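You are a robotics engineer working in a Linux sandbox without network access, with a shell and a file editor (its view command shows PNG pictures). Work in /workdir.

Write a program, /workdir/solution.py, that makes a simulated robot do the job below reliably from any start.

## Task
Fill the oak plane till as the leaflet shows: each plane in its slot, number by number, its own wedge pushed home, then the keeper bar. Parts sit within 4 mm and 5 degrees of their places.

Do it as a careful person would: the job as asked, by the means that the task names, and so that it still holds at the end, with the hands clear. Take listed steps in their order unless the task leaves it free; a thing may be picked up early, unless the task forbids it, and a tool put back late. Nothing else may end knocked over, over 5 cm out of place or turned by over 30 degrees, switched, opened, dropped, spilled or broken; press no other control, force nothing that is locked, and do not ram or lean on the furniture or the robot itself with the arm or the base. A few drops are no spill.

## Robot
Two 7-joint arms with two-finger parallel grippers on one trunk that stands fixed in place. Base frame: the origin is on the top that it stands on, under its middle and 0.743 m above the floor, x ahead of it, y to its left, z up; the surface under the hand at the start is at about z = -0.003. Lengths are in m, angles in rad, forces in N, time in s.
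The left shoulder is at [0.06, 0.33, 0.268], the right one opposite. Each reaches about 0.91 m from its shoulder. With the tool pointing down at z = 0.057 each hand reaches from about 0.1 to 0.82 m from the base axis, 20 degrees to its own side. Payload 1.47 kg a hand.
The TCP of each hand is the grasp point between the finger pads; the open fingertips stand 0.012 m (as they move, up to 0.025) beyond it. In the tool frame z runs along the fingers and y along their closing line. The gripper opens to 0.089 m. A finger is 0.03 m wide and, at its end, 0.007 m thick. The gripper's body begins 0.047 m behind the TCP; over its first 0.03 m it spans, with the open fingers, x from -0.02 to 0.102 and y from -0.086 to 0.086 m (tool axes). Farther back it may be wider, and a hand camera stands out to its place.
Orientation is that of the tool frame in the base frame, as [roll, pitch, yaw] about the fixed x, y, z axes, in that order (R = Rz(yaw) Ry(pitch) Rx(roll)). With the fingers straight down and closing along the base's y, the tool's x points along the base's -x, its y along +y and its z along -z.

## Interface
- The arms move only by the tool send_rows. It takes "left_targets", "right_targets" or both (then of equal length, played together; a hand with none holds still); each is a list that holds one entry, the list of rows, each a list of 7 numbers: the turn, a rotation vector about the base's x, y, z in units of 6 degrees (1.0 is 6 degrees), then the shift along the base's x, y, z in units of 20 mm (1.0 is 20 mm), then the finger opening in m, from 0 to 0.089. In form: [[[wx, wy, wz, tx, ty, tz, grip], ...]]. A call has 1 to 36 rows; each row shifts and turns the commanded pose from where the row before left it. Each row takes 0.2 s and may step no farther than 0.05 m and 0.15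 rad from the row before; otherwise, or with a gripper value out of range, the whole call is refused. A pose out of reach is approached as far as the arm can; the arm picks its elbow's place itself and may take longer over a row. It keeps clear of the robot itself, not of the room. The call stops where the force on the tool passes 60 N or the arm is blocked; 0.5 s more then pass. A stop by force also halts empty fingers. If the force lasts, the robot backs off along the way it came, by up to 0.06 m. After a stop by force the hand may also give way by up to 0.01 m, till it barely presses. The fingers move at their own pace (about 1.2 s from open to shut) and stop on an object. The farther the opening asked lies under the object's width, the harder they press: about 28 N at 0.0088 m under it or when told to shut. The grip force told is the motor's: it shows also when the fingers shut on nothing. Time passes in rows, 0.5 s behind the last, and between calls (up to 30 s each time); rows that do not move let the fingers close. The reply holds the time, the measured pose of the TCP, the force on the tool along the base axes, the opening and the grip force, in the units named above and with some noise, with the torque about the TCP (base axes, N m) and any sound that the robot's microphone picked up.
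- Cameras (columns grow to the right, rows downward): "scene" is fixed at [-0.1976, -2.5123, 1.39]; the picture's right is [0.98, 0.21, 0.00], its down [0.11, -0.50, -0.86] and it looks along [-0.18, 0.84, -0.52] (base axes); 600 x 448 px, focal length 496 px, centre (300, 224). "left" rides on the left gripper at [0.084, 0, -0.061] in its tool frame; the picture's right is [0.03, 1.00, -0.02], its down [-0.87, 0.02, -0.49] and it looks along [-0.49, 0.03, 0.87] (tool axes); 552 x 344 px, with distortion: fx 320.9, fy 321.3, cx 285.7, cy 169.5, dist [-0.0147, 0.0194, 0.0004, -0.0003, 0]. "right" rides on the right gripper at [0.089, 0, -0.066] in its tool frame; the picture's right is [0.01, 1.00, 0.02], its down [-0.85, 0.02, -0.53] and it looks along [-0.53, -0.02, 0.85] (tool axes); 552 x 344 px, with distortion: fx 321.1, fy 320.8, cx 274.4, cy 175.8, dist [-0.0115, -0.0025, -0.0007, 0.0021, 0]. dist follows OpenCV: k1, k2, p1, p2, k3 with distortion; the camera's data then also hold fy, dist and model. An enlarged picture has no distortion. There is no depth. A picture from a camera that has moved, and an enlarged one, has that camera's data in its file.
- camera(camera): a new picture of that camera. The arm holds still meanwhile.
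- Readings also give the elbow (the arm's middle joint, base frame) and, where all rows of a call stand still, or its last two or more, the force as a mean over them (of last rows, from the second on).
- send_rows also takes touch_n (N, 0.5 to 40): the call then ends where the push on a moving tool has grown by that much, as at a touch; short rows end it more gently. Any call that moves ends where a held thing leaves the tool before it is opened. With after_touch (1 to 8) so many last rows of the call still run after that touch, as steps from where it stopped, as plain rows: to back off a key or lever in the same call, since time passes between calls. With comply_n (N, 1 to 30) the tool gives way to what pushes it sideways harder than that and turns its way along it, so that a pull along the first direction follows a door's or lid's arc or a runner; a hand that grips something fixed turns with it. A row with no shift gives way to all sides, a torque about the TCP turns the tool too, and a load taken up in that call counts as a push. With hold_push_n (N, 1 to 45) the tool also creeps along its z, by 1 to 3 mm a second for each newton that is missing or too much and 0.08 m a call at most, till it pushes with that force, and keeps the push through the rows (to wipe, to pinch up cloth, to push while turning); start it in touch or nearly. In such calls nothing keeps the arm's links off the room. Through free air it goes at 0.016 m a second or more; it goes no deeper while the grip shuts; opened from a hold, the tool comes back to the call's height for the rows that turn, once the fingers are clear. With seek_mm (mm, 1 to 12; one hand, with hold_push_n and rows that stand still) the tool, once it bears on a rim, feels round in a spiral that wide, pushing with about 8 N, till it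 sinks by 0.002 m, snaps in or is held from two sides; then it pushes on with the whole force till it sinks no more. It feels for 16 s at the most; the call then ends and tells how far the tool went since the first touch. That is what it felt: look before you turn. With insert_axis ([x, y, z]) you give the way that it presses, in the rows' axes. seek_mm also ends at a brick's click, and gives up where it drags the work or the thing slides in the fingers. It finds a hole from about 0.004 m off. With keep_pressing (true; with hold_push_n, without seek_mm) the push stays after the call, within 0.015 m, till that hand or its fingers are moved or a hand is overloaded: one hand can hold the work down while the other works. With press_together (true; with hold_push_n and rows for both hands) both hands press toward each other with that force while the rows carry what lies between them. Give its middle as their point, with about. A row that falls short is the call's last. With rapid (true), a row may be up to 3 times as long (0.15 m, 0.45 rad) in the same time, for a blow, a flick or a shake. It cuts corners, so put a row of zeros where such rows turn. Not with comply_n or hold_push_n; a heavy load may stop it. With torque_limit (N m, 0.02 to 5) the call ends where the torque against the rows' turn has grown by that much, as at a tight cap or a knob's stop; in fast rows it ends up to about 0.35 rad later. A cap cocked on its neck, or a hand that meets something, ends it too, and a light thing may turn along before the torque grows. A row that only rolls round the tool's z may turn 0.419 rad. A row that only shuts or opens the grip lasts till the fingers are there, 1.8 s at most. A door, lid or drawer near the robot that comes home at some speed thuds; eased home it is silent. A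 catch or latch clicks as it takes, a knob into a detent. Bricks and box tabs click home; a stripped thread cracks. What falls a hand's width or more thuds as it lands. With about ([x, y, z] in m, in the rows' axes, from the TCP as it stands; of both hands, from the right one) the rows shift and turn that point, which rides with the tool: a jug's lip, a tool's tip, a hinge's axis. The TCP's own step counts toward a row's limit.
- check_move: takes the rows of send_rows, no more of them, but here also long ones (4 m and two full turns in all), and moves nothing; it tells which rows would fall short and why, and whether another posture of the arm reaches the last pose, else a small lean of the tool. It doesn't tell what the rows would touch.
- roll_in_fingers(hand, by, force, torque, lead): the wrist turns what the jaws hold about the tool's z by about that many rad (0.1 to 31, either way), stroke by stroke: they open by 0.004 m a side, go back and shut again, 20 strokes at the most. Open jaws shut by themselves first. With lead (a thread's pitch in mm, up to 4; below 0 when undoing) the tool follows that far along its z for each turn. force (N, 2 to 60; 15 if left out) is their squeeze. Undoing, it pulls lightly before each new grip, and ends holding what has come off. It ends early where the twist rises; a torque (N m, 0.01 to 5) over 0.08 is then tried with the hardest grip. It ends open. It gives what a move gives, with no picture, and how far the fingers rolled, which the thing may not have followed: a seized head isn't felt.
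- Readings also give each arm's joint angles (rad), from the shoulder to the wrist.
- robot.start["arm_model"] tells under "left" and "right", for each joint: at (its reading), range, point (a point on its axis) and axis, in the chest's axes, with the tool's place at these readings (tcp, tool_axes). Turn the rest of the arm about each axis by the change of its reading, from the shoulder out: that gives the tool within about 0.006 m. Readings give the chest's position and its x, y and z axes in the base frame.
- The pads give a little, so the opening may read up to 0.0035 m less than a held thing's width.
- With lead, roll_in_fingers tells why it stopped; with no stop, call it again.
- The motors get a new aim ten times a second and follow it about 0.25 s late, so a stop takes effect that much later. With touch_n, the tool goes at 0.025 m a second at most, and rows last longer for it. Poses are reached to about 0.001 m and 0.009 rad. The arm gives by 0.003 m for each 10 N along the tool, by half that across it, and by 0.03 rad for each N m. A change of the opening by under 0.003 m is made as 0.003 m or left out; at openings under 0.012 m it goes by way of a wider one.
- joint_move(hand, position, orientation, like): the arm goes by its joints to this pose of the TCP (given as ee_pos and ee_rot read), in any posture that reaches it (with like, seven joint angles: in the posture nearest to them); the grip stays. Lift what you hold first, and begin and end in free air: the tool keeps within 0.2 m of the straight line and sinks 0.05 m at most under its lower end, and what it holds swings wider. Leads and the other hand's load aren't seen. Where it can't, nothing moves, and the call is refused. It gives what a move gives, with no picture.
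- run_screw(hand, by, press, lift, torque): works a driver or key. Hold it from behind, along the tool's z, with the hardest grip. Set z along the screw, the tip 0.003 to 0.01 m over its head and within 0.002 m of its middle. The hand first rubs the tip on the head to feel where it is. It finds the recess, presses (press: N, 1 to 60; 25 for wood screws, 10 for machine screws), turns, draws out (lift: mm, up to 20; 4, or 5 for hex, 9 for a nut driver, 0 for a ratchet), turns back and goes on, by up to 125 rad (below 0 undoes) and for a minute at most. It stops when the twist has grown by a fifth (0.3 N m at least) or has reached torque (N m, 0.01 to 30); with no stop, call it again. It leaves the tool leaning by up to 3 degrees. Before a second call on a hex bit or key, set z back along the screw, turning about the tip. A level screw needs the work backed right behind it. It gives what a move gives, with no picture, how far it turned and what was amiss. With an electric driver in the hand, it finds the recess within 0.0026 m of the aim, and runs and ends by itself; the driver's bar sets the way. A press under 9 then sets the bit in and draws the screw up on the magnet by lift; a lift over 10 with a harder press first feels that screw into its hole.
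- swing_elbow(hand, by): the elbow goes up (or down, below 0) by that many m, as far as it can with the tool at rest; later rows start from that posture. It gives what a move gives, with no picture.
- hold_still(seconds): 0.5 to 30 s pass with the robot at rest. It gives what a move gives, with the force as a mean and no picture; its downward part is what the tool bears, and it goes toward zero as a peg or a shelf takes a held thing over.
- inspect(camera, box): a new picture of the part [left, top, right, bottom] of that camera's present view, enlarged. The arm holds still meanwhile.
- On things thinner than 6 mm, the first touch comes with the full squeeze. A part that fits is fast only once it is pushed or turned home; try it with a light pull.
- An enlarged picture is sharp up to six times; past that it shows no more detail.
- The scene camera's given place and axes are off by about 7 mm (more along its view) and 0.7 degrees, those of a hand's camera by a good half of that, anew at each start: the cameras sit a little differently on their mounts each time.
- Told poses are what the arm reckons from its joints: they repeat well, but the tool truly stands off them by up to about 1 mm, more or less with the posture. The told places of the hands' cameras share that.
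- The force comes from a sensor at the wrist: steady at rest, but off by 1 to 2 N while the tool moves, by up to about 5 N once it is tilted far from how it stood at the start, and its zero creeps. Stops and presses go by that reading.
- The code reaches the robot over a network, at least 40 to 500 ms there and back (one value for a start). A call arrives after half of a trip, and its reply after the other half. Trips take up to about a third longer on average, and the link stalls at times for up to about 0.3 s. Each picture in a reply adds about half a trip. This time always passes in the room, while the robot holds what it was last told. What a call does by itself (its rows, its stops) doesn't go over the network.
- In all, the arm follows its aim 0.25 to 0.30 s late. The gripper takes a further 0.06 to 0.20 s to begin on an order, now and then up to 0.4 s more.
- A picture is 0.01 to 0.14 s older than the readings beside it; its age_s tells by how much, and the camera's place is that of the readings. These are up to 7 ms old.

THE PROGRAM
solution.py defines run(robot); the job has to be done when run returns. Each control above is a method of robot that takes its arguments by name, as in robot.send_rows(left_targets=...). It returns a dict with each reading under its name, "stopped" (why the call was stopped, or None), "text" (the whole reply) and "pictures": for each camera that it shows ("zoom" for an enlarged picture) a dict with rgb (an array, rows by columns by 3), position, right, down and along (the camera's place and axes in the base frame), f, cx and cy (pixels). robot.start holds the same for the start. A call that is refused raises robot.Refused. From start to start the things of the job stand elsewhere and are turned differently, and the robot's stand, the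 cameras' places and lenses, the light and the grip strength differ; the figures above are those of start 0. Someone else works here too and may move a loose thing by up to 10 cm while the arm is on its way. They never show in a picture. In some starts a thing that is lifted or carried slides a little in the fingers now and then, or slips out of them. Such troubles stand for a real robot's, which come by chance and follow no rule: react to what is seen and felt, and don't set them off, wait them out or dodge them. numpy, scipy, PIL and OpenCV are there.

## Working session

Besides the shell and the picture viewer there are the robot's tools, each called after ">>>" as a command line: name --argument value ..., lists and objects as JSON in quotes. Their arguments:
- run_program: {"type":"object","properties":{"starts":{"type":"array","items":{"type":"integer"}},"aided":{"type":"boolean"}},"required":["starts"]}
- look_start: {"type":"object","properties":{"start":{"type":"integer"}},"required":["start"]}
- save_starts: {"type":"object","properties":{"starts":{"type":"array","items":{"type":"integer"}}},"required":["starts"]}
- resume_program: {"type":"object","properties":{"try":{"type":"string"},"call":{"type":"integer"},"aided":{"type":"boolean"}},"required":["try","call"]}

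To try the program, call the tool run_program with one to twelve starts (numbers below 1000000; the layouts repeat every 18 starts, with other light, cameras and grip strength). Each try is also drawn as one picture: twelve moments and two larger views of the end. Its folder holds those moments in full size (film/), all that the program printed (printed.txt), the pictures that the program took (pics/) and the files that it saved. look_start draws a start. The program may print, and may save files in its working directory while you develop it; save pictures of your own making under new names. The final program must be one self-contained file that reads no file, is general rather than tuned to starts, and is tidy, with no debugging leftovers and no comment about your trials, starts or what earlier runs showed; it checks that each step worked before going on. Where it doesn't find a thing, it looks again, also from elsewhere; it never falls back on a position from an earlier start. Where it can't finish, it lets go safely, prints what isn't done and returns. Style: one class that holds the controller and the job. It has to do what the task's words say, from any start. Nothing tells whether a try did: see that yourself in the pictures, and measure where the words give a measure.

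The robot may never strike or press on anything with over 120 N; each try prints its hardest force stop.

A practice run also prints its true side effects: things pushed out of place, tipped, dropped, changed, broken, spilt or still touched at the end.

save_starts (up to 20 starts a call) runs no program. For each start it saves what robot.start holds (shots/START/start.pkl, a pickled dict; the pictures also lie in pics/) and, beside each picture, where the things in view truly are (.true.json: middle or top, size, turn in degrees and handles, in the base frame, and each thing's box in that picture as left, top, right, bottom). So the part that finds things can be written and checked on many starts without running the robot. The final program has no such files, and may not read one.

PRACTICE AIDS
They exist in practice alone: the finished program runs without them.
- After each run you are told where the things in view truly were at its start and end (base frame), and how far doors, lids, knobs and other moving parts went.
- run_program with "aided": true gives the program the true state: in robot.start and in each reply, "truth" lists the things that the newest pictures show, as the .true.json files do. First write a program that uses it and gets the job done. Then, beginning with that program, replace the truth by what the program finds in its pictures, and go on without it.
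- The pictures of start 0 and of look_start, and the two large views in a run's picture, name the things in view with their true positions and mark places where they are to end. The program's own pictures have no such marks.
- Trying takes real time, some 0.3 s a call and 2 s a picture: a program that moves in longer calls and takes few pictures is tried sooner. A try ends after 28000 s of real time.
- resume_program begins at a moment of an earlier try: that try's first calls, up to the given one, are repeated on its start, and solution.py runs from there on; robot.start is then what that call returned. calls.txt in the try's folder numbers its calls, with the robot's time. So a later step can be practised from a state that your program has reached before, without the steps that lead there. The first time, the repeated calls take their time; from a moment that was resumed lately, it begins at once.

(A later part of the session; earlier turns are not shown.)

```bash
cd /workdir; sed -n 238,296p src/f_job.py; cat src/e_finding.py
```

```text
            self.glide(hand, down, 0.003)
        return alone

    def draw_out(self, hand, hold, unloaded):
        """Pulls steadily at a tight wedge until it gives, while the other hand's shut fingers hold the rest down."""
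        other, (over, legs), out = other_hand(hand), hold, moved(self.aims[hand], 0.014 * UP)
        self.set_fingers(other, 0)
        if not self.follow(other, legs):
            return
        if not self.glide(other, over, touch_n=6) and self.glide(other, moved(over, -0.02 * UP), 0.002, touch_n=5):
            self.glide(other, moved(self.aims[other], 25 * GIVE * (over[:3, 2] - UP)), 0.002, touch_n=36)
            self.glide(hand, out, 0.002)
            for _ in range(40):
                if (unloaded - self.force(hand))[2] > 1.5:
                    self.note(hand, self.robot.hold_still(seconds=15), out)
            self.glide(other, moved(self.aims[other], 0.015 * (UP - over[:3, 2])), 0.003)
        self.glide(other, legs[-1].goal)
        self.park(other)

    def pick(self, part):
        """Measures a part from just above, takes it and lifts it; gives the plan that it followed."""
        plan = self.plan_pick(part)
        if not plan:
            if not part.tight:
                self.shove(part)
            self.forget(part)
            raise RuntimeError(f"there was no room to hold the {part.name}")
        hand = plan.hand
        self.set_fingers(hand, plan.grip.opening)
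        if not self.follow(hand, plan.legs):
            raise RuntimeError(f"the {hand} arm can't get at the {part.name}")
        self.measure(part, [self.shoot(hand, self.outline_of(part))], (3, 3, 0.5, 0, 0, 2))
        part.tried.append(plan)
        unloaded, down = self.close_on(hand, part, plan.grip), self.aims[hand]
        if plan.hold:
            self.draw_out(hand, plan.hold, unloaded)
        part.tight = part.kind == "wedge" and not self.raise_from_rest(hand, down, unloaded)
        if part.tight:
            self.let_go(hand)
            raise RuntimeError(f"the {part.name} sticks in its rest")
        self.move(hand, moved(down, LIFT * UP))
        return plan

    def let_go(self, hand):
        """Opens the fingers a little and draws them away from a part that is borne otherwise."""
        part = self.held[hand]
        if part:
            part.pose, self.held[hand] = self.pose_of(part), None
        self.set_fingers(hand, self.gap(hand) + 7 * MM)
        self.glide(hand, moved(self.aims[hand], 0.06 * way_out(self.aims[hand])))

    def meetings(self, giver, part, grip):
        """Poses of a held part in mid air, near and low ones first, each with a grip for the other hand."""
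        here, taker = self.middle_of(part), other_hand(giver)
        spots = itertools.product((0.3, 0.38, 0.46), np.arange(-0.3, 0.45, 0.1), self.top + np.array([0.12, 0.19, 0.26]))
        others = list(itertools.islice(self.partners(part, grip), 40))
        for spot, yaw, roll in itertools.product(sorted(spots, key=lambda spot: norm(spot - here) + spot[2]),
                                                 (0, 180, 35, -35, 145, -145), {other.roll for other in others}):
            slant = turn([-(grip.roll / 2 if abs(grip.roll) == 90 else 1.5 * roll) * DEG, 0, 0])

    # ------------------------------------------------------------ finding

    def seen_at(self, view, points, screens):
        """The colours that a view shows at points of the base frame, and which of them it sees."""
        local = apply(inverse(self.camera_of(view)), points)
        seen = unobstructed(view, local.reshape(-1, 3), screens).reshape(points.shape[:-1])
        return sample(view.image, project(view, local)), seen

    def find_wall(self, views, bearings):
        """The upright plane over the line where the green mat ends, in one of these directions."""
        along, out = np.meshgrid(np.arange(-0.7, 0.7, 0.02), np.arange(0.4, 1.0, 0.002), indexing="ij")
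        screens, best = [self.screens(view, self.till) for view in views], (-1, None)
        for bearing in bearings:
            pose = level([0, 0, self.top], bearing)
            points, score = apply(pose, np.dstack([out, along, 0 * out])), 0
            for view, hiding in zip(views, screens):
                colours, seen = self.seen_at(view, points, hiding)
                seen = cv2.erode(seen.astype(np.uint8), np.ones((1, 15))) > 0
                green = np.where(seen, cv2.blur(greenness(colours), (11, 1)), np.nan)
                beyond = np.fmax.accumulate(green[:, ::-1], axis=1)[:, ::-1]
                score += np.nansum((green[:, :-12] - beyond[:, 12:]).clip(-0.1, 0.1), axis=0)
            if score.max() > best[0]:
                best = (score.max(), -np.r_[pose[:3, 0], out[0, score.argmax() + 6]])
        return best[1]

    def bare(self, points):
        """Whether some picture has shown green mat under each of these points."""
        points, likeness = np.c_[points[:, :2], np.full(len(points), self.top)], np.zeros(len(points))
        for view in self.mat_views:
            pixels = project(view, apply(inverse(self.camera_of(view)), points))
            likeness = np.maximum(likeness, view.likeness["mat"][cells(view, pixels)] * in_picture(view, pixels))
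        return (likeness > 0.4).all()

    def mask(self, view, target):
        """Marks as free the pixels that show neither the fingers nor, roughly, another known thing."""
        view.free = np.ones(view.image.shape[:2], np.float32)
        to_camera = inverse(self.camera_of(view))
        tool, opening = view.fingers[0]
        bodies = [apply(tool, edges[:, 0]) for edges, _ in finger_boxes(opening)]
        bodies += [apply(self.pose_of(thing), thing.shape.lines[:, 0]) for thing in self.parts + [self.leaflet]
                   if thing is not target and thing.pose is not None]
        for points in bodies:
            outline = cv2.convexHull(project(view, apply(to_camera, points)).clip(-5000, 5000).astype(np.int32))
            cv2.fillConvexPoly(view.free, outline, 0)
        view.free[[0, -1]] = view.free[:, [0, -1]] = 0

    def possible(self, thing, poses):
        """The poses in which a thing is within reach and clear of the walls, the robot and other things."""
        if thing is self.leaflet:
            poses = poses[(poses[:, 0, 0] > 0) & (norm(poses[:, :3, 3] - self.till.pose[:3, 3]) < 0.35)]
        points = carried(poses, as_spheres(thing.shape.core[:8]))
        columns = [self.arms[hand].point[0, :2] for hand in HANDS] + [MAST]
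        clear = (self.room(points, [thing]) > -3 * MM) & (norm(points[..., None, :2] - columns).min(2) > 0.07)
        return poses[(clear & (points[..., 0] > 0) & (points[..., 0] < REACH)).all(1)]

    def vote(self, votes, thing, poses, views, doubt):
        """The share of the votes that each pose gets in all views; doubt counts against little evidence."""
        got, due = sum(votes(view, inverse(self.camera_of(view)) @ poses, thing) for view in views)
        return got / (due + doubt)

    def best_voted(self, thing, poses, views, count):
        """The possible poses that agree best with the colours and edges of the views, best first."""
        poses = self.possible(thing, poses[self.vote(tint_votes, thing, poses, views, 3) > 0.25])
        scores = 0.5 * self.vote(tint_votes, thing, poses, views, 3) + self.vote(edge_votes, thing, poses, views, 15)
        return poses[np.argsort(-scores)[:count]]

    def candidates(self, thing, views, rests, spread):
        """Fitted poses at which the thing may rest in the views, each with a score, best first."""
        step, poses, fits = max(thing.shape.size) / 40, [], []
        for view in views:
            self.mask(view, thing)
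            for rest in rests:
                own = poses_on_lines(view, self.camera_of(view), thing.shape, rest, step)
                for some in np.array_split(own, len(own) // 15000 + 1):
                    poses.append(self.best_voted(thing, some, [view], 100 + 200 // len(rests)))
        poses = self.best_voted(thing, np.vstack(poses), views, 1000)
        while len(poses) and len(fits) < 5:
            fits.append(self.rate(thing, poses[0], views, spread))
            poses = poses[norm(carried(poses - poses[0], as_spheres(thing.shape.core[:8]))).max(1) > 0.012]
        return sorted(fits, key=lambda found: -found.score)

    def rate(self, thing, guess, views, spread):
        """Fits a thing to the views that show it, and scores the fit by its edges and colour."""
        views = [view for view in views if self.vote(tint_votes, thing, guess[None], [view], 1)[0] > 0]
        found = self.fit(thing, guess, views, spread, searches=1 + bool(spread[3]), reaches=(3, 2, 1.5))
        found.tint = self.vote(tint_votes, thing, found.pose[None], views, 3)[0] if views else 0
        found.thing, found.score = thing, found.share * found.amount / (found.amount + 8) + 0.5 * found.tint
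        return found

    def best_find(self, thing, views, rests, spread=STANDING.spread, needed=FOUND):
        """The best pose for a thing in the views, or None."""
        fits = [found for found in self.candidates(thing, views, rests, spread)
                if found.score > needed and len(self.possible(thing, found.pose[None]))]
        return fits[0] if fits else None

    def rests(self, part, lie):
        """A part's poses over the origin for these ways of lying."""
        faces = [turn([0, pitch * DEG, 0]) @ turn([roll * DEG, 0, 0]) for roll in lie.rolls for pitch in lie.pitches
                 if part.kind != "keeper" or -90 < roll <= 90]
        return [frame((self.top + height * self.unit - (part.shape.points @ face[2]).min()) * UP, face)
                for face in faces for height in lie.heights]

    def find_lying(self, part, views, lie):
        return self.best_find(part, views, self.rests(part, lie), lie.spread)

    def find_parts(self, parts, views, lie):
        """Finds parts in the views, the clearest first, so that none takes another's place."""
        for part in parts:
            self.forget(part)
        finds = [self.find_lying(part, views, lie) for part in parts]
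        while any(finds):
            *finds, found = sorted(filter(None, finds), key=lambda found: found.score)
            if len(self.possible(found.thing, found.pose[None])):
                found.thing.pose = found.pose
            else:
                finds.append(self.find_lying(found.thing, views, lie))

    def find_fallen(self, part, views):
        """Finds a part that may lie on any face or lean on something."""
        self.forget(part)
        found = self.find_lying(part, views, FALLEN)
        if not found or found.share < 0.75:
            leaning = self.find_lying(part, views, LEANING)
            found = leaning if leaning and (not found or leaning.score > found.score + 0.04) else found
        part.pose = found.pose if found else None

    def search_view(self, point, distance, yaw, tilt):
        hand = self.nearest_hand(point)
        self.look_at(hand, point, distance, yaw, tilt)
        view = prepare_search(self.shoot(hand))
        self.mat_views = self.mat_views[:7] + self.mat_views[7:][-12:] + [view]
        return view

    def overview(self, attempt):
        """Pictures of the whole top from high above; each attempt looks from other places."""
        x, wall = 0.35 + 0.06 * ((attempt + 1) % 3 - 1), self.walls[0]
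        ys = np.linspace(-0.41, (wall[3] + 0.17 - x * wall[0]) / wall[1], 7)
        return [self.search_view(np.array([x, y, self.top]), 0.43, -90, 4 * (attempt % 4))
                for y in [*ys[ys <= 0.11][::-1], *ys[ys > 0.11][::-1]]]

    def close_views(self, point):
        """Near pictures of a place on the top, from three sides."""
        return [self.search_view(np.r_[point[:2], self.top + 0.02], 0.3, yaw, tilt)
                for yaw, tilt in ((-90, 25), (-90, -15), (180, 25))]

    def find_loose_parts(self, views):
        """Finds all parts that are still to go in; the small wedges take a second, nearer look."""
        self.find_parts(self.planes + [self.keeper], views, STANDING)
        self.find_parts(self.wedges, views, SHELVED)
        points, near = np.array([self.middle_of(wedge) for wedge in self.wedges if wedge.pose is not None]), []
        while len(points):
            neighbours = norm(points[:, None] - points) < 0.11
            group = neighbours[neighbours.sum(1).argmax()]
            near += self.close_views(points[group].mean(0))
            points = points[~group]
        if near:
            self.find_parts(self.wedges, near, SHELVED)

    def check_neighbours(self, part, views):
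        """Measures the loose parts around a fallen one anew; any that it knocked away is looked for."""
        for other in self.parts:
            if other is not part and other.pose is not None and not other.done:
                if norm((self.outline_of(other) - part.near)[:, :2]).min() < 0.1:
                    try:
                        self.measure(other, views, STANDING.spread)
                    except RuntimeError:
                        self.find_fallen(other, views)

    def find_again(self, part, attempt):
        """Looks for a part in its place if it was near that, around where it was last, then over the whole top."""
        if part.near is not None and norm(part.near - apply(self.places(part)[0], part.shape.middle)) < 0.08:
            hand = HANDS[attempt % 2]
            self.park(other_hand(hand))
            self.watch(hand, part)
            self.inspect_place(hand, part)
        if part.pose is None and part.near is not None:
            views = self.close_views(part.near)
            self.check_neighbours(part, views)
            self.find_fallen(part, views)
        if part.pose is None:
            self.find_fallen(part, self.overview(attempt))
        if part.pose is not None and (part.near is None or norm((self.middle_of(part) - part.near)[:2]) > 0.07):
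            self.find_fallen(part, self.close_views(self.middle_of(part)))
        if part.pose is None:
            raise RuntimeError(f"the {part.name} is nowhere to be seen")

    def check_till(self):
        """Measures the till from both sides, and sees that all that was put in still sits there."""
        views = []
        for hand, yaw in zip(HANDS, (-90, 90)):
            self.look_at(hand, self.middle_of(self.till), 0.42, heading(self.till.pose) / DEG + yaw, 25)
            views.append(self.shoot(hand, self.outline_of(self.till)))
        self.measure(self.till, views, (2, 2, 0.2, 0, 0, 0.7))
        self.till.near = None
        for part in self.parts:
            if part.done and self.fit(part, part.pose, views, (0.5, 0.5, 0.5, 0, 0, 0.2), searches=0).share < 0.45:
                part.done = False
                self.forget(part)

    def search_till(self, attempt):
        """Looks for the till over the whole top: for the last plane in it, if it holds any."""
        views, mark = self.overview(attempt), [self.till, *(plane for plane in self.planes if plane.done)][-1]
        group, rest = [(thing, thing.pose) for thing in self.things if thing.done or thing is self.till], mark.pose
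        for thing, _ in group:
            thing.pose = None
        found = self.best_find(mark, views, [frame(rest[2, 3] * UP)], needed=0.5)
        for thing, pose in group:
            thing.pose = found.pose @ inverse(rest) @ pose if found else pose

    def find_till_again(self, attempt):
        try:
            self.check_till()
        except RuntimeError:
            self.search_till(attempt)
            self.check_till()

    def survey(self, attempt):
        """Finds the walls, the till, the leaflet and the parts, and calibrates the cameras."""
        if not self.walls:
            self.first_views = [prepare_search(self.view_of(hand, self.robot.start["pictures"][hand])) for hand in HANDS]
            self.finger_views = [view for hand in HANDS for view in self.calibrate_on_fingers(hand)]
            self.walls = [self.find_wall(self.first_views, np.arange(78, 103) * DEG)]
        views, ground = self.overview(attempt), frame(self.top * UP)
        sizes = [ground @ np.diag([growth] * 3 + [1]) for growth in np.arange(0.9, 1.12, 0.025) / self.scale]
        till = self.best_find(self.till, views, sizes, needed=0.5)
        if not till:
            raise RuntimeError("the till isn't to be seen")
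        self.set_scale(self.scale * norm(till.pose[:3, 0]))
        self.till.pose = level([*till.pose[:2, 3], self.top], heading(till.pose))
        leaflet = self.best_find(self.leaflet, views + self.first_views, [ground], needed=0.5)
        if not leaflet:
            raise RuntimeError("the till's leaflet isn't to be seen")
        self.leaflet.pose = leaflet.pose
        self.walls = [self.find_wall(views + self.first_views, heading(self.till.pose) + (side + np.arange(-2, 3)) * DEG)
                      for side in (90, 0)]
        till_views = []
        for hand in HANDS:
            for yaw, tilt in ((-90, -10), (-90, 25), (90, 15)):
                self.look_at(hand, self.till.pose[:3, 3], 0.42, yaw, tilt)
                till_views.append(self.shoot(hand, self.outline_of(self.till)))
        if self.calibrate_on_till(self.finger_views, till_views) < 0.4:
            raise RuntimeError("the pictures of the till don't agree")
        self.find_loose_parts(views)
```

```bash
cd /workdir; cat src/c_arms.py
```

```text
# ---------------------------------------------------------------- the robot and its job

class TillFiller:
    """Controls both arms and does the job. A step that fails raises RuntimeError and is tried anew."""

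    def __init__(self, robot):
        self.robot = robot
        self.readings = robot.start
        self.chest = np.array(robot.start["chest position"])
        self.arms = {hand: Record(**{key: np.array(value) for key, value in robot.start["arm_model"][hand].items()})
                     for hand in HANDS}
        self.mounts = {hand: inverse(self.tool(hand)) @ told_pose(robot.start["pictures"][hand]) for hand in HANDS}
        self.camera_errors = {hand: np.eye(4) for hand in HANDS}
        self.openings = {hand: WIDE_OPEN for hand in HANDS}
        self.aims = {hand: self.tool(hand) for hand in HANDS}
        self.held = {hand: None for hand in HANDS}
        self.parked = {hand: False for hand in HANDS}
        self.shunned = {hand: [] for hand in HANDS}
        self.supposed = {}
        self.top, self.walls = -0.003, []
        self.first_views, self.finger_views, self.mat_views = [], [], []
        self.till = self.new_thing("oak", "till", till_shape)
        self.leaflet = self.new_thing("paper", "leaflet", leaflet_shape)
        self.planes = [self.new_thing(colour, "plane", plane_shape, i) for i, colour in enumerate(COLOURS)]
        self.wedges = [self.new_thing(colour, "wedge", wedge_shape, i) for i, colour in enumerate(COLOURS)]
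        self.keeper = self.new_thing("oak", "keeper", keeper_shape)
        self.parts = self.planes + self.wedges + [self.keeper]
        self.things = self.parts + [self.till, self.leaflet]
        self.set_scale(1.0)

    @staticmethod
    def new_thing(colour, kind, drawing, index=None):
        return Record(name=f"{colour} {kind}", kind=kind, index=index, colour=colour,
                      draw=drawing if index is None else partial(drawing, index),
                      pose=None, near=None, in_hand=None, done=False, tight=False, tried=[])

    def set_scale(self, scale):
        self.scale, self.unit = scale, scale * MM
        for thing in self.things:
            thing.shape = thing.draw(scale)

    # ------------------------------------------------------------ readings and kinematics

    def tool(self, hand):
        rotation = Rotation.from_euler("xyz", self.readings[f"{hand}_ee_rot"])
        return frame(self.readings[f"{hand}_ee_pos"], rotation.as_matrix())

    def joints(self, hand):
        return np.array(self.readings[f"{hand}_joint angles"])

    def force(self, hand):
        return np.array(self.readings.get(f"{hand}_mean force", self.readings[f"{hand}_contact_force"]))

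    def gap(self, hand):
        return self.readings[f"{hand}_gripper_width"]

    def chain(self, hand, joints):
        """The tool's pose, and a point on each joint's axis and its direction."""
        arm, pose, points, axes = self.arms[hand], frame(self.chest), [], []
        for point, axis, angle in zip(arm.point, arm.axis, joints - arm.at):
            points.append(apply(pose, point))
            axes.append(pose[:3, :3] @ axis)
            rotation = turn(axis * angle)
            pose = pose @ frame(point - rotation @ point, rotation)
        return pose @ frame(arm.tcp, arm.tool_axes.T), np.array(points), np.array(axes)

    def track(self, hand, joints, poses, moving=np.ones(7)):
        """The joint angles with which the arm would follow the poses, or None."""
        angles = []
        for goal in poses:
            for _ in range(8):
                pose, points, axes = self.chain(hand, joints)
                error = np.r_[goal[:3, 3] - pose[:3, 3], 0.3 * turn_of(goal[:3, :3] @ pose[:3, :3].T)]
                if norm(error) < 0.3 * MM:
                    break
                jacobian = np.vstack([np.cross(axes, pose[:3, 3] - points).T, 0.3 * axes.T]) * moving
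                joints = joints + jacobian.T @ np.linalg.solve(jacobian @ jacobian.T + 1e-4 * np.eye(6), error)
            else:
                return None
            angles.append(joints)
        return np.array(angles)

    def posture(self, hand, goal):
        """The joint angles that reach a pose with the elbow up, or None."""
        arm = self.arms[hand]
        wrist = apply(goal, [0, 0, -0.25]) - arm.point[0]
        joints = np.array([np.sign(arm.axis[0, 2]) * np.arctan2(wrist[1], wrist[0]), 0, 0, 2, 0, np.pi - 2, 0])
        spin = lean_and_yaw(goal)[1] - lean_and_yaw(self.chain(hand, joints)[0])[1]
        joints[6] = -np.sign(arm.axis[6] @ arm.tool_axes[2]) * spin
        way = between(self.chain(hand, joints)[0], goal, 0.15, angle=0.5)
        angles = self.track(hand, joints, way, moving=np.arange(7) != 2)
        return None if angles is None else wrap(angles[-1])

    # ------------------------------------------------------------ planning

    def body(self, hand, opening, load=None, in_hand=None):
        """Spheres in the tool frame for a hand and what it carries."""
        spheres = hand_spheres(opening, self.mounts[hand])
        if load is None:
            return spheres
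        return np.vstack([spheres, as_spheres(apply(in_hand, load.shape.points))])

    def present_body(self, hand):
        load = self.held[hand]
        return self.body(hand, max(self.gap(hand), self.openings[hand]), load, load and load.in_hand)

    def room(self, spheres, ignored=()):
        """How far each sphere in the base frame is from the top, the walls and the things, up to 0.1 m."""
        centres, radii = spheres[..., :3], spheres[..., 3]
        free = np.minimum(0.1, centres[..., 2] - radii - self.top + 3 * MM)
        for wall in self.walls:
            free = np.minimum(free, centres @ wall[:3] - wall[3] - radii - WALL_MARGIN)
        for thing in self.things:
            if thing.pose is None or any(thing is other for other in ignored):
                continue
            local = apply(inverse(self.pose_of(thing)), centres)
            distance = norm((abs(local - thing.shape.middle) - thing.shape.size / 2).clip(0, None))
            near = distance - radii < 0.03
            distance[near] = clearance(local[near], thing.shape.solids)
            free = np.minimum(free, distance - radii)
        return free

    @contextmanager
    def supposing(self, hand, joints):
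        """Lets the other arm's moves be planned as if this one stood at these joint angles."""
        self.supposed = {hand: joints}
        try:
            yield
        finally:
            self.supposed = {}

    def own_room(self, hand, poses, places, body):
        """How far the forearm, the hand and its load stay from the robot's columns, mast and other arm."""
        other = other_hand(hand)
        fixed = [(*self.arms[side].point[0, :2], z, 0.068) for side in HANDS for z in np.arange(0, 0.3, 0.04)]
        fixed += [(*MAST, z, 0.06) for z in np.arange(0, 0.8, 0.05)]
        other_pose, other_places, _ = self.chain(other, self.supposed.get(other, self.joints(other)))
        spheres = np.vstack([fixed, arm_spheres(other_pose[None], other_places[None], (0.125, 0.075, 0.06))[0]])
        coarse = body[(body[:, 3] > 0) | (np.arange(len(body)) % 7 == 0)]
        moving = np.hstack([arm_spheres(poses, places)[:, UPPER_ARM_SPHERES:], carried(poses, coarse)])[:, :, None]
        return (norm(moving[..., :3] - spheres[:, :3]) - moving[..., 3] - spheres[:, 3]).min((1, 2))

    def leg(self, hand, angles, body, ignored, curve=None):
        """A stretch of a move through these joint angles with the room it has; None if the arm can't."""
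        if angles is None:
            return None
        poses, places, _ = map(np.array, zip(*(self.chain(hand, joints) for joints in angles)))
        limits = self.arms[hand].range
        slack = np.minimum(angles - limits[:, 0], limits[:, 1] - angles).min(1)
        apart = self.own_room(hand, poses, places, body)
        if slack[-1] < 0.04 or slack.min() < 0 or apart.min() < min(0, apart[0] - 5 * MM):
            return None
        if any(close(pose, poses[-1], 15, 8) for pose in self.shunned[hand]):
            return None
        ignored = [*ignored, self.held[hand]]
        room = np.minimum(self.room(carried(poses, body), ignored).min(1),
                          self.room(arm_spheres(poses, places)[:, :-HAND_SPHERES], ignored).min(1))
        return Record(goal=poses[-1], joints=angles[-1], apart=apart[-1], room=room, curve=curve)

    def stance(self, hand, pose, body, ignored=()):
        """The arm holding its tool at a pose, as a leg; None if it can't do so without touching anything."""
        joints = self.posture(hand, pose)
        if (joints is None or joints[3] < LEAST_ELBOW_BEND or abs(joints[4]) > MOST_FOREARM_TWIST
                or joints[5] < LEAST_WRIST_BEND):
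            return None
        leg = self.leg(hand, joints[None], body, ignored)
        return leg if leg and leg.room[0] > 0 and leg.apart > 5 * MM else None

    def line(self, hand, joints, goal, body, ignored=(), **curve):
        """A leg on which the tool follows a line to the goal."""
        angles = self.track(hand, joints, between(self.chain(hand, joints)[0], goal, 0.015, **curve))
        return self.leg(hand, angles, body, ignored, curve)

    def swing(self, hand, joints, last, body, ignored):
        """A leg on which the joints turn evenly to the last angles."""
        count = int(abs((last - joints) * [4, 4, 3, 4, 2, 2, 1]).max() / 0.15) + 2
        return self.leg(hand, np.linspace(joints, last, count), body, ignored)

    def crossings(self, hand, joints, goal, body, load):
        """Ways across to the goal, each a list of legs: by the joints with an empty hand, else level."""
        last = self.posture(hand, goal)
        if last is None:
            return
        if not load:
            yield [self.swing(hand, joints, last, body, [])]
        short_way = wrap(lean_and_yaw(goal)[1] - lean_and_yaw(self.chain(hand, joints)[0])[1])
        for bow, spin in itertools.product((0, -0.07, -0.14, 0.07), (short_way, short_way - np.copysign(2 * np.pi, short_way))):
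            yield [self.line(hand, joints, goal, body, [load], bow=bow, spin=spin)]
        hub = self.posture(hand, frame([0.33, 0.6 * self.arms[hand].point[0, 1], goal[2, 3]], pointing(np.pi)))
        stops = [joints, np.r_[hub[:6], joints[6]], np.r_[hub[:6], last[6]], last]
        yield [self.swing(hand, a, b, body, [load]) for a, b in zip(stops, stops[1:])]

    def route(self, hand, joints, goal, body, load=None):
        """Legs that lead from these joint angles to the goal, if possible up, across and down; or None."""
        start, there = self.chain(hand, joints)[0], self.stance(hand, goal, body, [load])
        if not there or there.room[0] < 2 * MM:
            return None
        lowest = min((body[:, :3] @ pose[2, :3] - body[:, 3]).min() for pose in (start, goal))
        height = max(start[2, 3], self.top + 0.1 - lowest if norm((goal - start)[:2, 3]) > 0.05 else 0)
        heights = np.unique(np.minimum(height + np.array([0, 0.025, 0.05, 0.08, 0.12, 0.18]), CEILING))
        for outward, cramped, height in itertools.product((0, 0.1), (False, True), heights):
            rise = self.line(hand, joints, moved(raised(start, height), [outward, 0, 0]), body, [load])
            if not rise or rise.room.min() < min(0.012, rise.room[0] - MM):
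                continue
            for legs in filter(all, self.crossings(hand, rise.joints, raised(goal, height), body, load)):
                wanted = min(0.02, legs[0].room[0] - MM, legs[-1].room[-1] - MM)
                if wanted < 0.02 and not cramped:
                    break
                if min(leg.room.min() for leg in legs) >= wanted:
                    descent = self.line(hand, legs[-1].joints, goal, body, [load])
                    if descent and descent.room.min() >= min(0.012, there.room[0] - MM):
                        return [rise, *legs, descent]
        direct = None if load else self.swing(hand, joints, there.joints, body, [])
        return [direct] if direct and direct.room.min() > 0.025 else None

    # ------------------------------------------------------------ moving

    def rows(self, hand, poses):
        poses = [self.aims[hand], *poses]
        return [np.r_[turn_of(b[:3, :3] @ a[:3, :3].T) / (6 * DEG), (b - a)[:3, 3] / 0.02, self.openings[hand]].tolist()
                for a, b in zip(poses, poses[1:])]

    def note(self, hand, reply, aim):
        """Keeps the readings, and the commanded pose, which the arm meets only to about a millimetre."""
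        self.readings = reply
        miss = inverse(aim) @ self.tool(hand)
        shift, spin = (error * max(0.2, 1 - play / (norm(error) + 1e-9))
                       for error, play in ((miss[:3, 3], 1.2 * MM), (turn_of(miss), 0.01)))
        self.aims[hand] = self.tool(hand) if reply["stopped"] else aim @ frame(shift, turn(spin))
        self.parked[hand] = False
        load = self.held[hand]
        if load and (self.gap(hand) < 3 * MM or "left the tool" in (reply["stopped"] or "")):
            self.forget(load)
            self.held[hand] = None
            raise RuntimeError(f"the {load.name} slipped out of the {hand} hand")
        return reply["stopped"]

    def send(self, hand, poses, **options):
        """Moves the tool through the poses, a row each. Tells why it was stopped, if it was."""
        for part in np.array_split(poses, -(-len(poses) // 36)):
            reply = self.robot.send_rows(**{f"{hand}_targets": [self.rows(hand, part)]}, **options)
            if self.note(hand, reply, part[-1]):
                break
        return self.readings["stopped"]

    def glide(self, hand, goal, step=0.012, **options):
        """A straight move. Tells why it was stopped, if it was."""
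        return self.send(hand, between(self.aims[hand], goal, step)[1:], **options)

    def move(self, hand, goal, rest=0):
        """A straight move through free air, and so many rows at rest."""
        poses = [*between(self.aims[hand], goal, 0.012)[1:], *[goal] * rest]
        if self.send(hand, poses) or not close(self.tool(hand), goal, 6, 3):
            raise RuntimeError(f"the {hand} arm didn't get there: {self.readings['stopped'] or 'it fell short'}")

    def swing_to(self, hand, leg):
        with suppress(self.robot.Refused):
            reply = self.robot.joint_move(
                hand=hand, position=leg.goal[:3, 3].tolist(), like=leg.joints.tolist(),
                orientation=Rotation.from_matrix(leg.goal[:3, :3]).as_euler("xyz").tolist())
            return self.note(hand, reply, leg.goal)
        return None

    def follow(self, hand, legs):
        """Goes along the legs and tells whether the arm got there. A goal that it declines is shunned."""
        for leg in legs:
            if close(self.aims[hand], leg.goal, 2, 1) and abs(leg.joints - self.joints(hand)).max() < 0.2:
                continue
            if leg.curve is None:
                stopped = self.swing_to(hand, leg)
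            else:
                step = 0.04 if leg.room.min() > 0.015 else 0.015
                stopped = self.send(hand, between(self.aims[hand], leg.goal, step, eased=True, **leg.curve)[1:])
            if stopped or not close(self.tool(hand), leg.goal, 6, 3):
                self.shunned[hand].append(leg.goal)
                if stopped:
                    raise RuntimeError(f"the {hand} arm didn't get there: {stopped}")
                return False
        return True

    def go(self, hand, goal):
        """Goes to a pose if it can be reached freely, and tells whether it was."""
        legs = self.route(hand, self.joints(hand), goal, self.present_body(hand), self.held[hand])
        return legs is not None and self.follow(hand, legs)

    def travel(self, hand, goals):
        """Goes to the first of these poses that can be reached freely."""
        if not any(self.go(hand, goal) for goal in goals):
            raise RuntimeError(f"the {hand} arm has no free way")

    def set_fingers(self, hand, opening):
        if self.openings[hand] != opening:
            self.openings[hand] = float(np.clip(opening, 0, WIDE_OPEN))
            self.send(hand, [self.aims[hand]])

    def park(self, hand):
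        """Takes a hand up and out of the way."""
        if not self.parked[hand]:
            side = self.arms[hand].point[0, 1]
            self.travel(hand, [frame([0.27, side * out, 0.48], pointing(-np.sign(side) * 100 * DEG))
                               for out in (1.5, 1.3, 1.1, 0.9)])
            self.parked[hand] = True
```

```bash
cd /workdir; cat src/d_seeing.py; cat dev/stress.py; cat dev/lg.py; ls dev
```

```text
    # ------------------------------------------------------------ measuring

    def eye(self, hand):
        return self.tool(hand) @ self.mounts[hand] @ self.camera_errors[hand]

    def camera_of(self, view):
        return view.told @ self.camera_errors[view.hand]

    def shoot(self, hand, around=None, margin=0.012):
        """A picture from a hand's camera, enlarged to the points around, if any are given."""
        if around is None:
            picture = self.robot.camera(camera=hand)["pictures"][hand]
        else:
            lens = self.robot.start["pictures"][hand]
            size = np.array(lens["rgb"].shape[1::-1])
            points = apply(inverse(self.eye(hand)), around)
            low, high = (((points[:, :2] + side) / points[:, 2:].clip(0.01) * lens["f"] + (lens["cx"], lens["cy"]))
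                         for side in (-margin, margin))
            low = low.min(0).clip(0, size - 60)
            frame_box = np.r_[low, high.max(0).clip(low + 60, size)].astype(int).tolist()
            picture = self.robot.inspect(camera=hand, box=frame_box)["pictures"]["zoom"]
        return self.view_of(hand, picture)

    def view_of(self, hand, picture):
        tool = told_pose(picture) @ inverse(self.mounts[hand])
        other = other_hand(hand)
        return make_view(picture, hand=hand, fingers=[(tool, self.gap(hand)), (self.tool(other), self.gap(other))])

    def vantage(self, hand, point, distance, yaw, tilt):
        """The tool pose from which the camera sees a point, tilted from straight down along yaw."""
        mount = self.mounts[hand]
        rotation = pointing(yaw, tilt + 5 * DEG - np.arctan2(-mount[0, 2], mount[2, 2]))
        return frame(point - distance * pointing(yaw, tilt)[:, 2] - rotation @ mount[:3, 3], rotation)

    def aim_camera(self, hand, point, distance, yaw, tilt):
        """Aims an empty hand's camera at a point, about from that distance and these angles (degrees)."""
        ways = itertools.product((0, 0.06, 0.12), (0, 20, -20, 40, -40, 65, -65, 90, -90, 180), (0, -12, 12, -25, 25))
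        ways = sorted(ways, key=lambda way: way[0] / 0.05 + min(abs(way[1]) / 20, 3.5) + abs(way[2]) / 10)
        self.travel(hand, (self.vantage(hand, point, distance + farther, (yaw + aside) * DEG, (tilt + lower) * DEG)
                           for farther, aside, lower in ways))
        self.set_fingers(hand, WIDE_OPEN)

    def look_at(self, hand, point, distance, yaw, tilt):
        self.park(other_hand(hand))
        self.aim_camera(hand, point, distance, yaw, tilt)

    def nearest_hand(self, point):
        return "left" if point[1] > 0.11 else "right"

    def pose_of(self, thing):
        """A thing's pose, be it at rest or in a hand."""
        for hand in HANDS:
            if self.held[hand] is thing:
                return self.tool(hand) @ thing.in_hand
        return thing.pose

    def middle_of(self, thing):
        return apply(self.pose_of(thing), thing.shape.middle)

    def outline_of(self, thing):
        return apply(self.pose_of(thing), thing.shape.points)

    def forget(self, thing):
        """Drops a pose that no longer holds, and keeps only where to begin looking."""
        if thing is self.till or thing.done:
            self.till.near = self.middle_of(self.till)
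        elif thing.pose is not None:
            thing.near, thing.pose = self.middle_of(thing), None

    def move_till(self, pose):
        """Takes a new pose of the till, along with all that sits in it."""
        change = pose @ inverse(self.till.pose)
        for thing in self.things:
            if thing.done or thing is self.till:
                thing.pose = change @ thing.pose

    def screens(self, view, target=None):
        """The solids that may hide the target in a view, with their poses in the camera's frame."""
        to_camera = inverse(self.camera_of(view))
        screens = [(finger_solids(opening), to_camera @ tool) for tool, opening in view.fingers]
        for thing in self.things:
            if thing is not target and thing.pose is not None:
                pose = to_camera @ self.pose_of(thing)
                if in_picture(view, project(view, apply(pose, thing.shape.points))).any():
                    screens.append((thing.shape.solids, pose))
        return screens

    def fit(self, thing, guess, views, spread, pivot=None, searches=1, reaches=(4, 2.5, 1.5, 1)):
        """Fits a thing's pose to views, the till's along with the planes that sit in it.

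        The spread (mm, degrees) is in the axes of the pivot.
        """
        pivot = level(apply(guess, thing.shape.middle), heading(guess)) if pivot is None else pivot
        members = [(thing, guess)] + [(plane, guess @ inverse(thing.pose) @ plane.pose)
                                      for plane in self.planes if plane.done and thing is self.till]
        setups = [(view, member.shape, inverse(self.camera_of(view)) @ pivot, inverse(pivot) @ pose,
                   self.screens(view, member)) for view in views for member, pose in members]

        def place(change):
            motion = nudge(change)
            return [(view, shape, seen @ motion @ local, screens) for view, shape, seen, local, screens in setups]

        change = align(place, np.array(spread) * np.repeat([MM, DEG], 3), reaches, searches)
        share, amount = support(place(change))
        return Record(pose=pivot @ nudge(change) @ inverse(pivot) @ guess, share=share, amount=amount)

    def measure(self, thing, views, spread):
        """Takes a resting thing's pose anew from views, which have to show it about where it was."""
        found = self.fit(thing, thing.pose, views, spread)
        if found.share < SURE:
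            farther = self.fit(thing, thing.pose, views, np.multiply(spread, (4, 4, 1, 1, 1, 3)), searches=2)
            found = farther if farther.share > found.share + 0.05 else found
        if found.share < SEEN[thing.kind]:
            self.forget(thing)
            raise RuntimeError(f"the {thing.name} isn't where it was")
        if thing is self.till:
            self.move_till(found.pose)
        thing.pose = found.pose

    def register(self, view, thing):
        """Corrects a view's camera so that it shows a thing exactly where that is taken to be."""
        found = self.fit(thing, thing.pose, [view], (0.8, 0.8, 0.5, 0.1, 0.1, 0.2), searches=0, reaches=(2, 1.2, 0.7))
        view.told = thing.pose @ inverse(found.pose) @ view.told

    def measure_in_hand(self, hand, views):
        """Finds how a part sits in the fingers, between which it may slide and pitch."""
        part, tool, best = self.held[hand], self.tool(hand), None
        for play, pitch in ((2, 0), (6, 0), (12, 0), (12, 25), (12, -25)):
            guess = tool @ frame(rotation=turn([0, pitch * DEG, 0])) @ part.in_hand
            found = self.fit(part, guess, views, (play, 0.8, play, 0.3, play, 0.3), tool, 1 + play // 4, (2, 1.2, 0.7))
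            if best is None or found.share > best.share + 0.03:
                best = found
            if best.share > SURE and play > 2:
                break
        if best.share < SEEN[part.kind]:
            raise RuntimeError(f"the {part.name} has shifted too far in the fingers")
        part.in_hand = inverse(tool) @ best.pose

    def calibrate_on_fingers(self, hand):
        """Finds where a camera truly sits from pictures of the fingertips, and returns these."""
        half = self.gap(hand) / 2
        views = [self.shoot(hand, apply(self.tool(hand), [[0.008, y, 0.002]]), 0.028) for y in (half, -half)]
        fingers = finger_shape(self.gap(hand))

        def place(start, shift=0):
            return [(view, fingers, inverse(self.mounts[hand] @ frame(start + shift)), []) for view in views]

        starts = np.array(list(itertools.product((-6, 0, 6), (-6, 0, 6), (-18, -9, 0, 9, 18)))) * MM
        shifts = [start + align(partial(place, start), [0.003] * 3, (2, 1, 0.6, 0.4), searches=1) for start in starts]
        self.camera_errors[hand] = frame(max(shifts, key=lambda shift: support(place(shift), 0.3)[0]))
        return views

    def calibrate_on_till(self, finger_views, till_views):
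        """Finds the cameras' errors, the common scale and the height of the top, all at once."""
        fingers = finger_shape(self.gap("left"))
        screens = [self.screens(view, self.till) for view in till_views]

        def unpack(change):
            errors, tills = {}, {}
            for hand, own in zip(HANDS, change[2:].reshape(2, 10)):
                errors[hand] = self.camera_errors[hand] @ nudge(own)
                tills[hand] = self.till.pose @ level(own[6:9] + change[0] * UP, own[9])
            return errors, tills, 1 + change[1]

        def place(change):
            errors, tills, growth = unpack(change)
            placed = [(view, fingers, inverse(self.mounts[view.hand] @ errors[view.hand]), []) for view in finger_views]
            for view, hiding in zip(till_views, screens):
                pose = inverse(view.told @ errors[view.hand]) @ tills[view.hand] @ np.diag([growth] * 3 + [1])
                placed.append((view, self.till.shape, pose, hiding))
            return placed

        spread = [0.005, 0.03] + 2 * ([0.001] * 3 + [0.005] * 3 + [0.003, 0.003, 0.0001, 0.01])
        change = align(place, spread, (6, 4, 3, 2, 1.5, 1))
        self.camera_errors, tills, growth = unpack(change)
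        self.top += change[0]
        self.till.pose = tills["left"]
        self.set_scale(self.scale * growth)
        return support(place(change)[len(finger_views):])[0]
def print(*a): log('!!',*a)
class Stress(Logged):
    def pick(s,part):
        plan=super().pick(part); hand=plan.hand
        if part.name in s.dropped or plan.hold: return plan
        s.dropped.add(part.name); r=s.rng
        for k in range(30):
            P=s.pose_of(part)@frame(part.shape.middle); a=r.uniform(0,6.3)
            Q=moved(P,[*(r.uniform(0,.04)*np.array([np.cos(a),np.sin(a)])),r.uniform(0,.06)])@frame(rotation=turn(r.uniform(-1,1,3)*[28,8,15]*DEG))
            goal=Q@inverse(P)@s.tool(hand); body=np.vstack([s.present_body(hand),s.body(hand,s.gap(hand)+.01)])
            leg=s.line(hand,s.joints(hand),goal,body,[part])
            if leg and leg.room.min()>.001: break
        else: goal=s.aims[hand]
        s.glide(hand,goal); log('DROP',part.name); s.forget(part); s.held[hand]=None
        s.set_fingers(hand,s.gap(hand)+.01); s.set_fingers(hand,0)
        raise RuntimeError('dropped')
    def run(s):
        s.dropped=set(); s.rng=np.random.default_rng(int(abs(s.tool('left')[:3,3].sum()+s.mounts['left'][0,3])*1e6)+SEED); out=[]
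        assert s.persist(s.survey)
        for _ in range(16):
            if not s.missing(): break
            part=s.missing()[0]; n=s.robot.n; s.last_attempt=0
            ok=s.persist(s.install_next); out.append('%s%s:%d+%d%s'%(part.colour[:3],part.kind[0],n,s.robot.n-n,' FAIL' if not ok else '' if s.last_attempt<2 else ' x%d'%s.last_attempt))
            if not ok:
                if any(s.held.values()): s.lower_and_let_go()
                s.parts=[p for p in s.parts if p is not part and not(part.kind=='plane' and p.colour==part.colour)]
        builtins.print(*out,sep=', ')
    def install(s,part,attempt): s.last_attempt=attempt; return super().install(part,attempt)
SEED=0
def run(robot):
    pickle.dump(robot.start,open('start.pkl','wb')); f=Stress(robot)
    try: f.run()
    except Exception: log(traceback.format_exc()); raise
"""lg.py run from to [width] [exclude regex]"""
import sys,re,glob
run=glob.glob('/workdir/runs/%s*/log.txt'%sys.argv[1] if '_' not in sys.argv[1] else '/workdir/runs/%s_start%s/log.txt'%tuple(sys.argv[1].split('_')))[0]
a,b=int(sys.argv[2]),int(sys.argv[3]); w=int(sys.argv[4]) if len(sys.argv)>4 else 170; n=0; out=0
for l in open(run):
    m=re.match(r'#(\d+)|.* fit f(\d+)',l)
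    if m: n=int(m.group(1) or m.group(2))
    if a<=n<=b and not(len(sys.argv)>5 and re.search(sys.argv[5],l)):
        l=re.sub(r' M \[[^]]*\]| stops so far.*| head pan,tilt:\[[^]]*\]| \d+s(?= [lr] )','',l.rstrip()); l=re.sub(r"{'touch_n': ([\d.]*)}",r'T\1',l); l=re.sub(r"{'hold_push_n': ([\d.]*)}",r'P\1',l)
        print(l[:w]); out+=1
        if out>90: print('...'); break
ba.py
base.py
build.py
cal0.pkl
cal18.pkl
e1.py
e30.py
e31.py
e32.py
e33.py
e34.py
e35.py
e36.py
e40.py
e41.py
e42.py
e43.py
e44.py
ed.py
edge.py
lg.py
lg.sh
log.py
meas.py
mont.py
noise.py
off.py
phys.py
raw.py
raw2.py
resume.py
resume.txt
see.py
selfcol.py
src_016
stats.py
stress.py
t1.py
t10.py
t11.py
t12.py
t13.py
t14.py
t15.py
t16.py
t17.py
t18.py
t19.py
t2.py
t20.py
t21.py
t22.py
t23.py
t24.py
t25.py
t26.py
t27.py
t28.py
t3.py
t4.py
t5.py
t6.py
t7.py
t8.py
t9.py
tillfit.pkl
top.py
walls.pkl
wstat.py
x1.py
```

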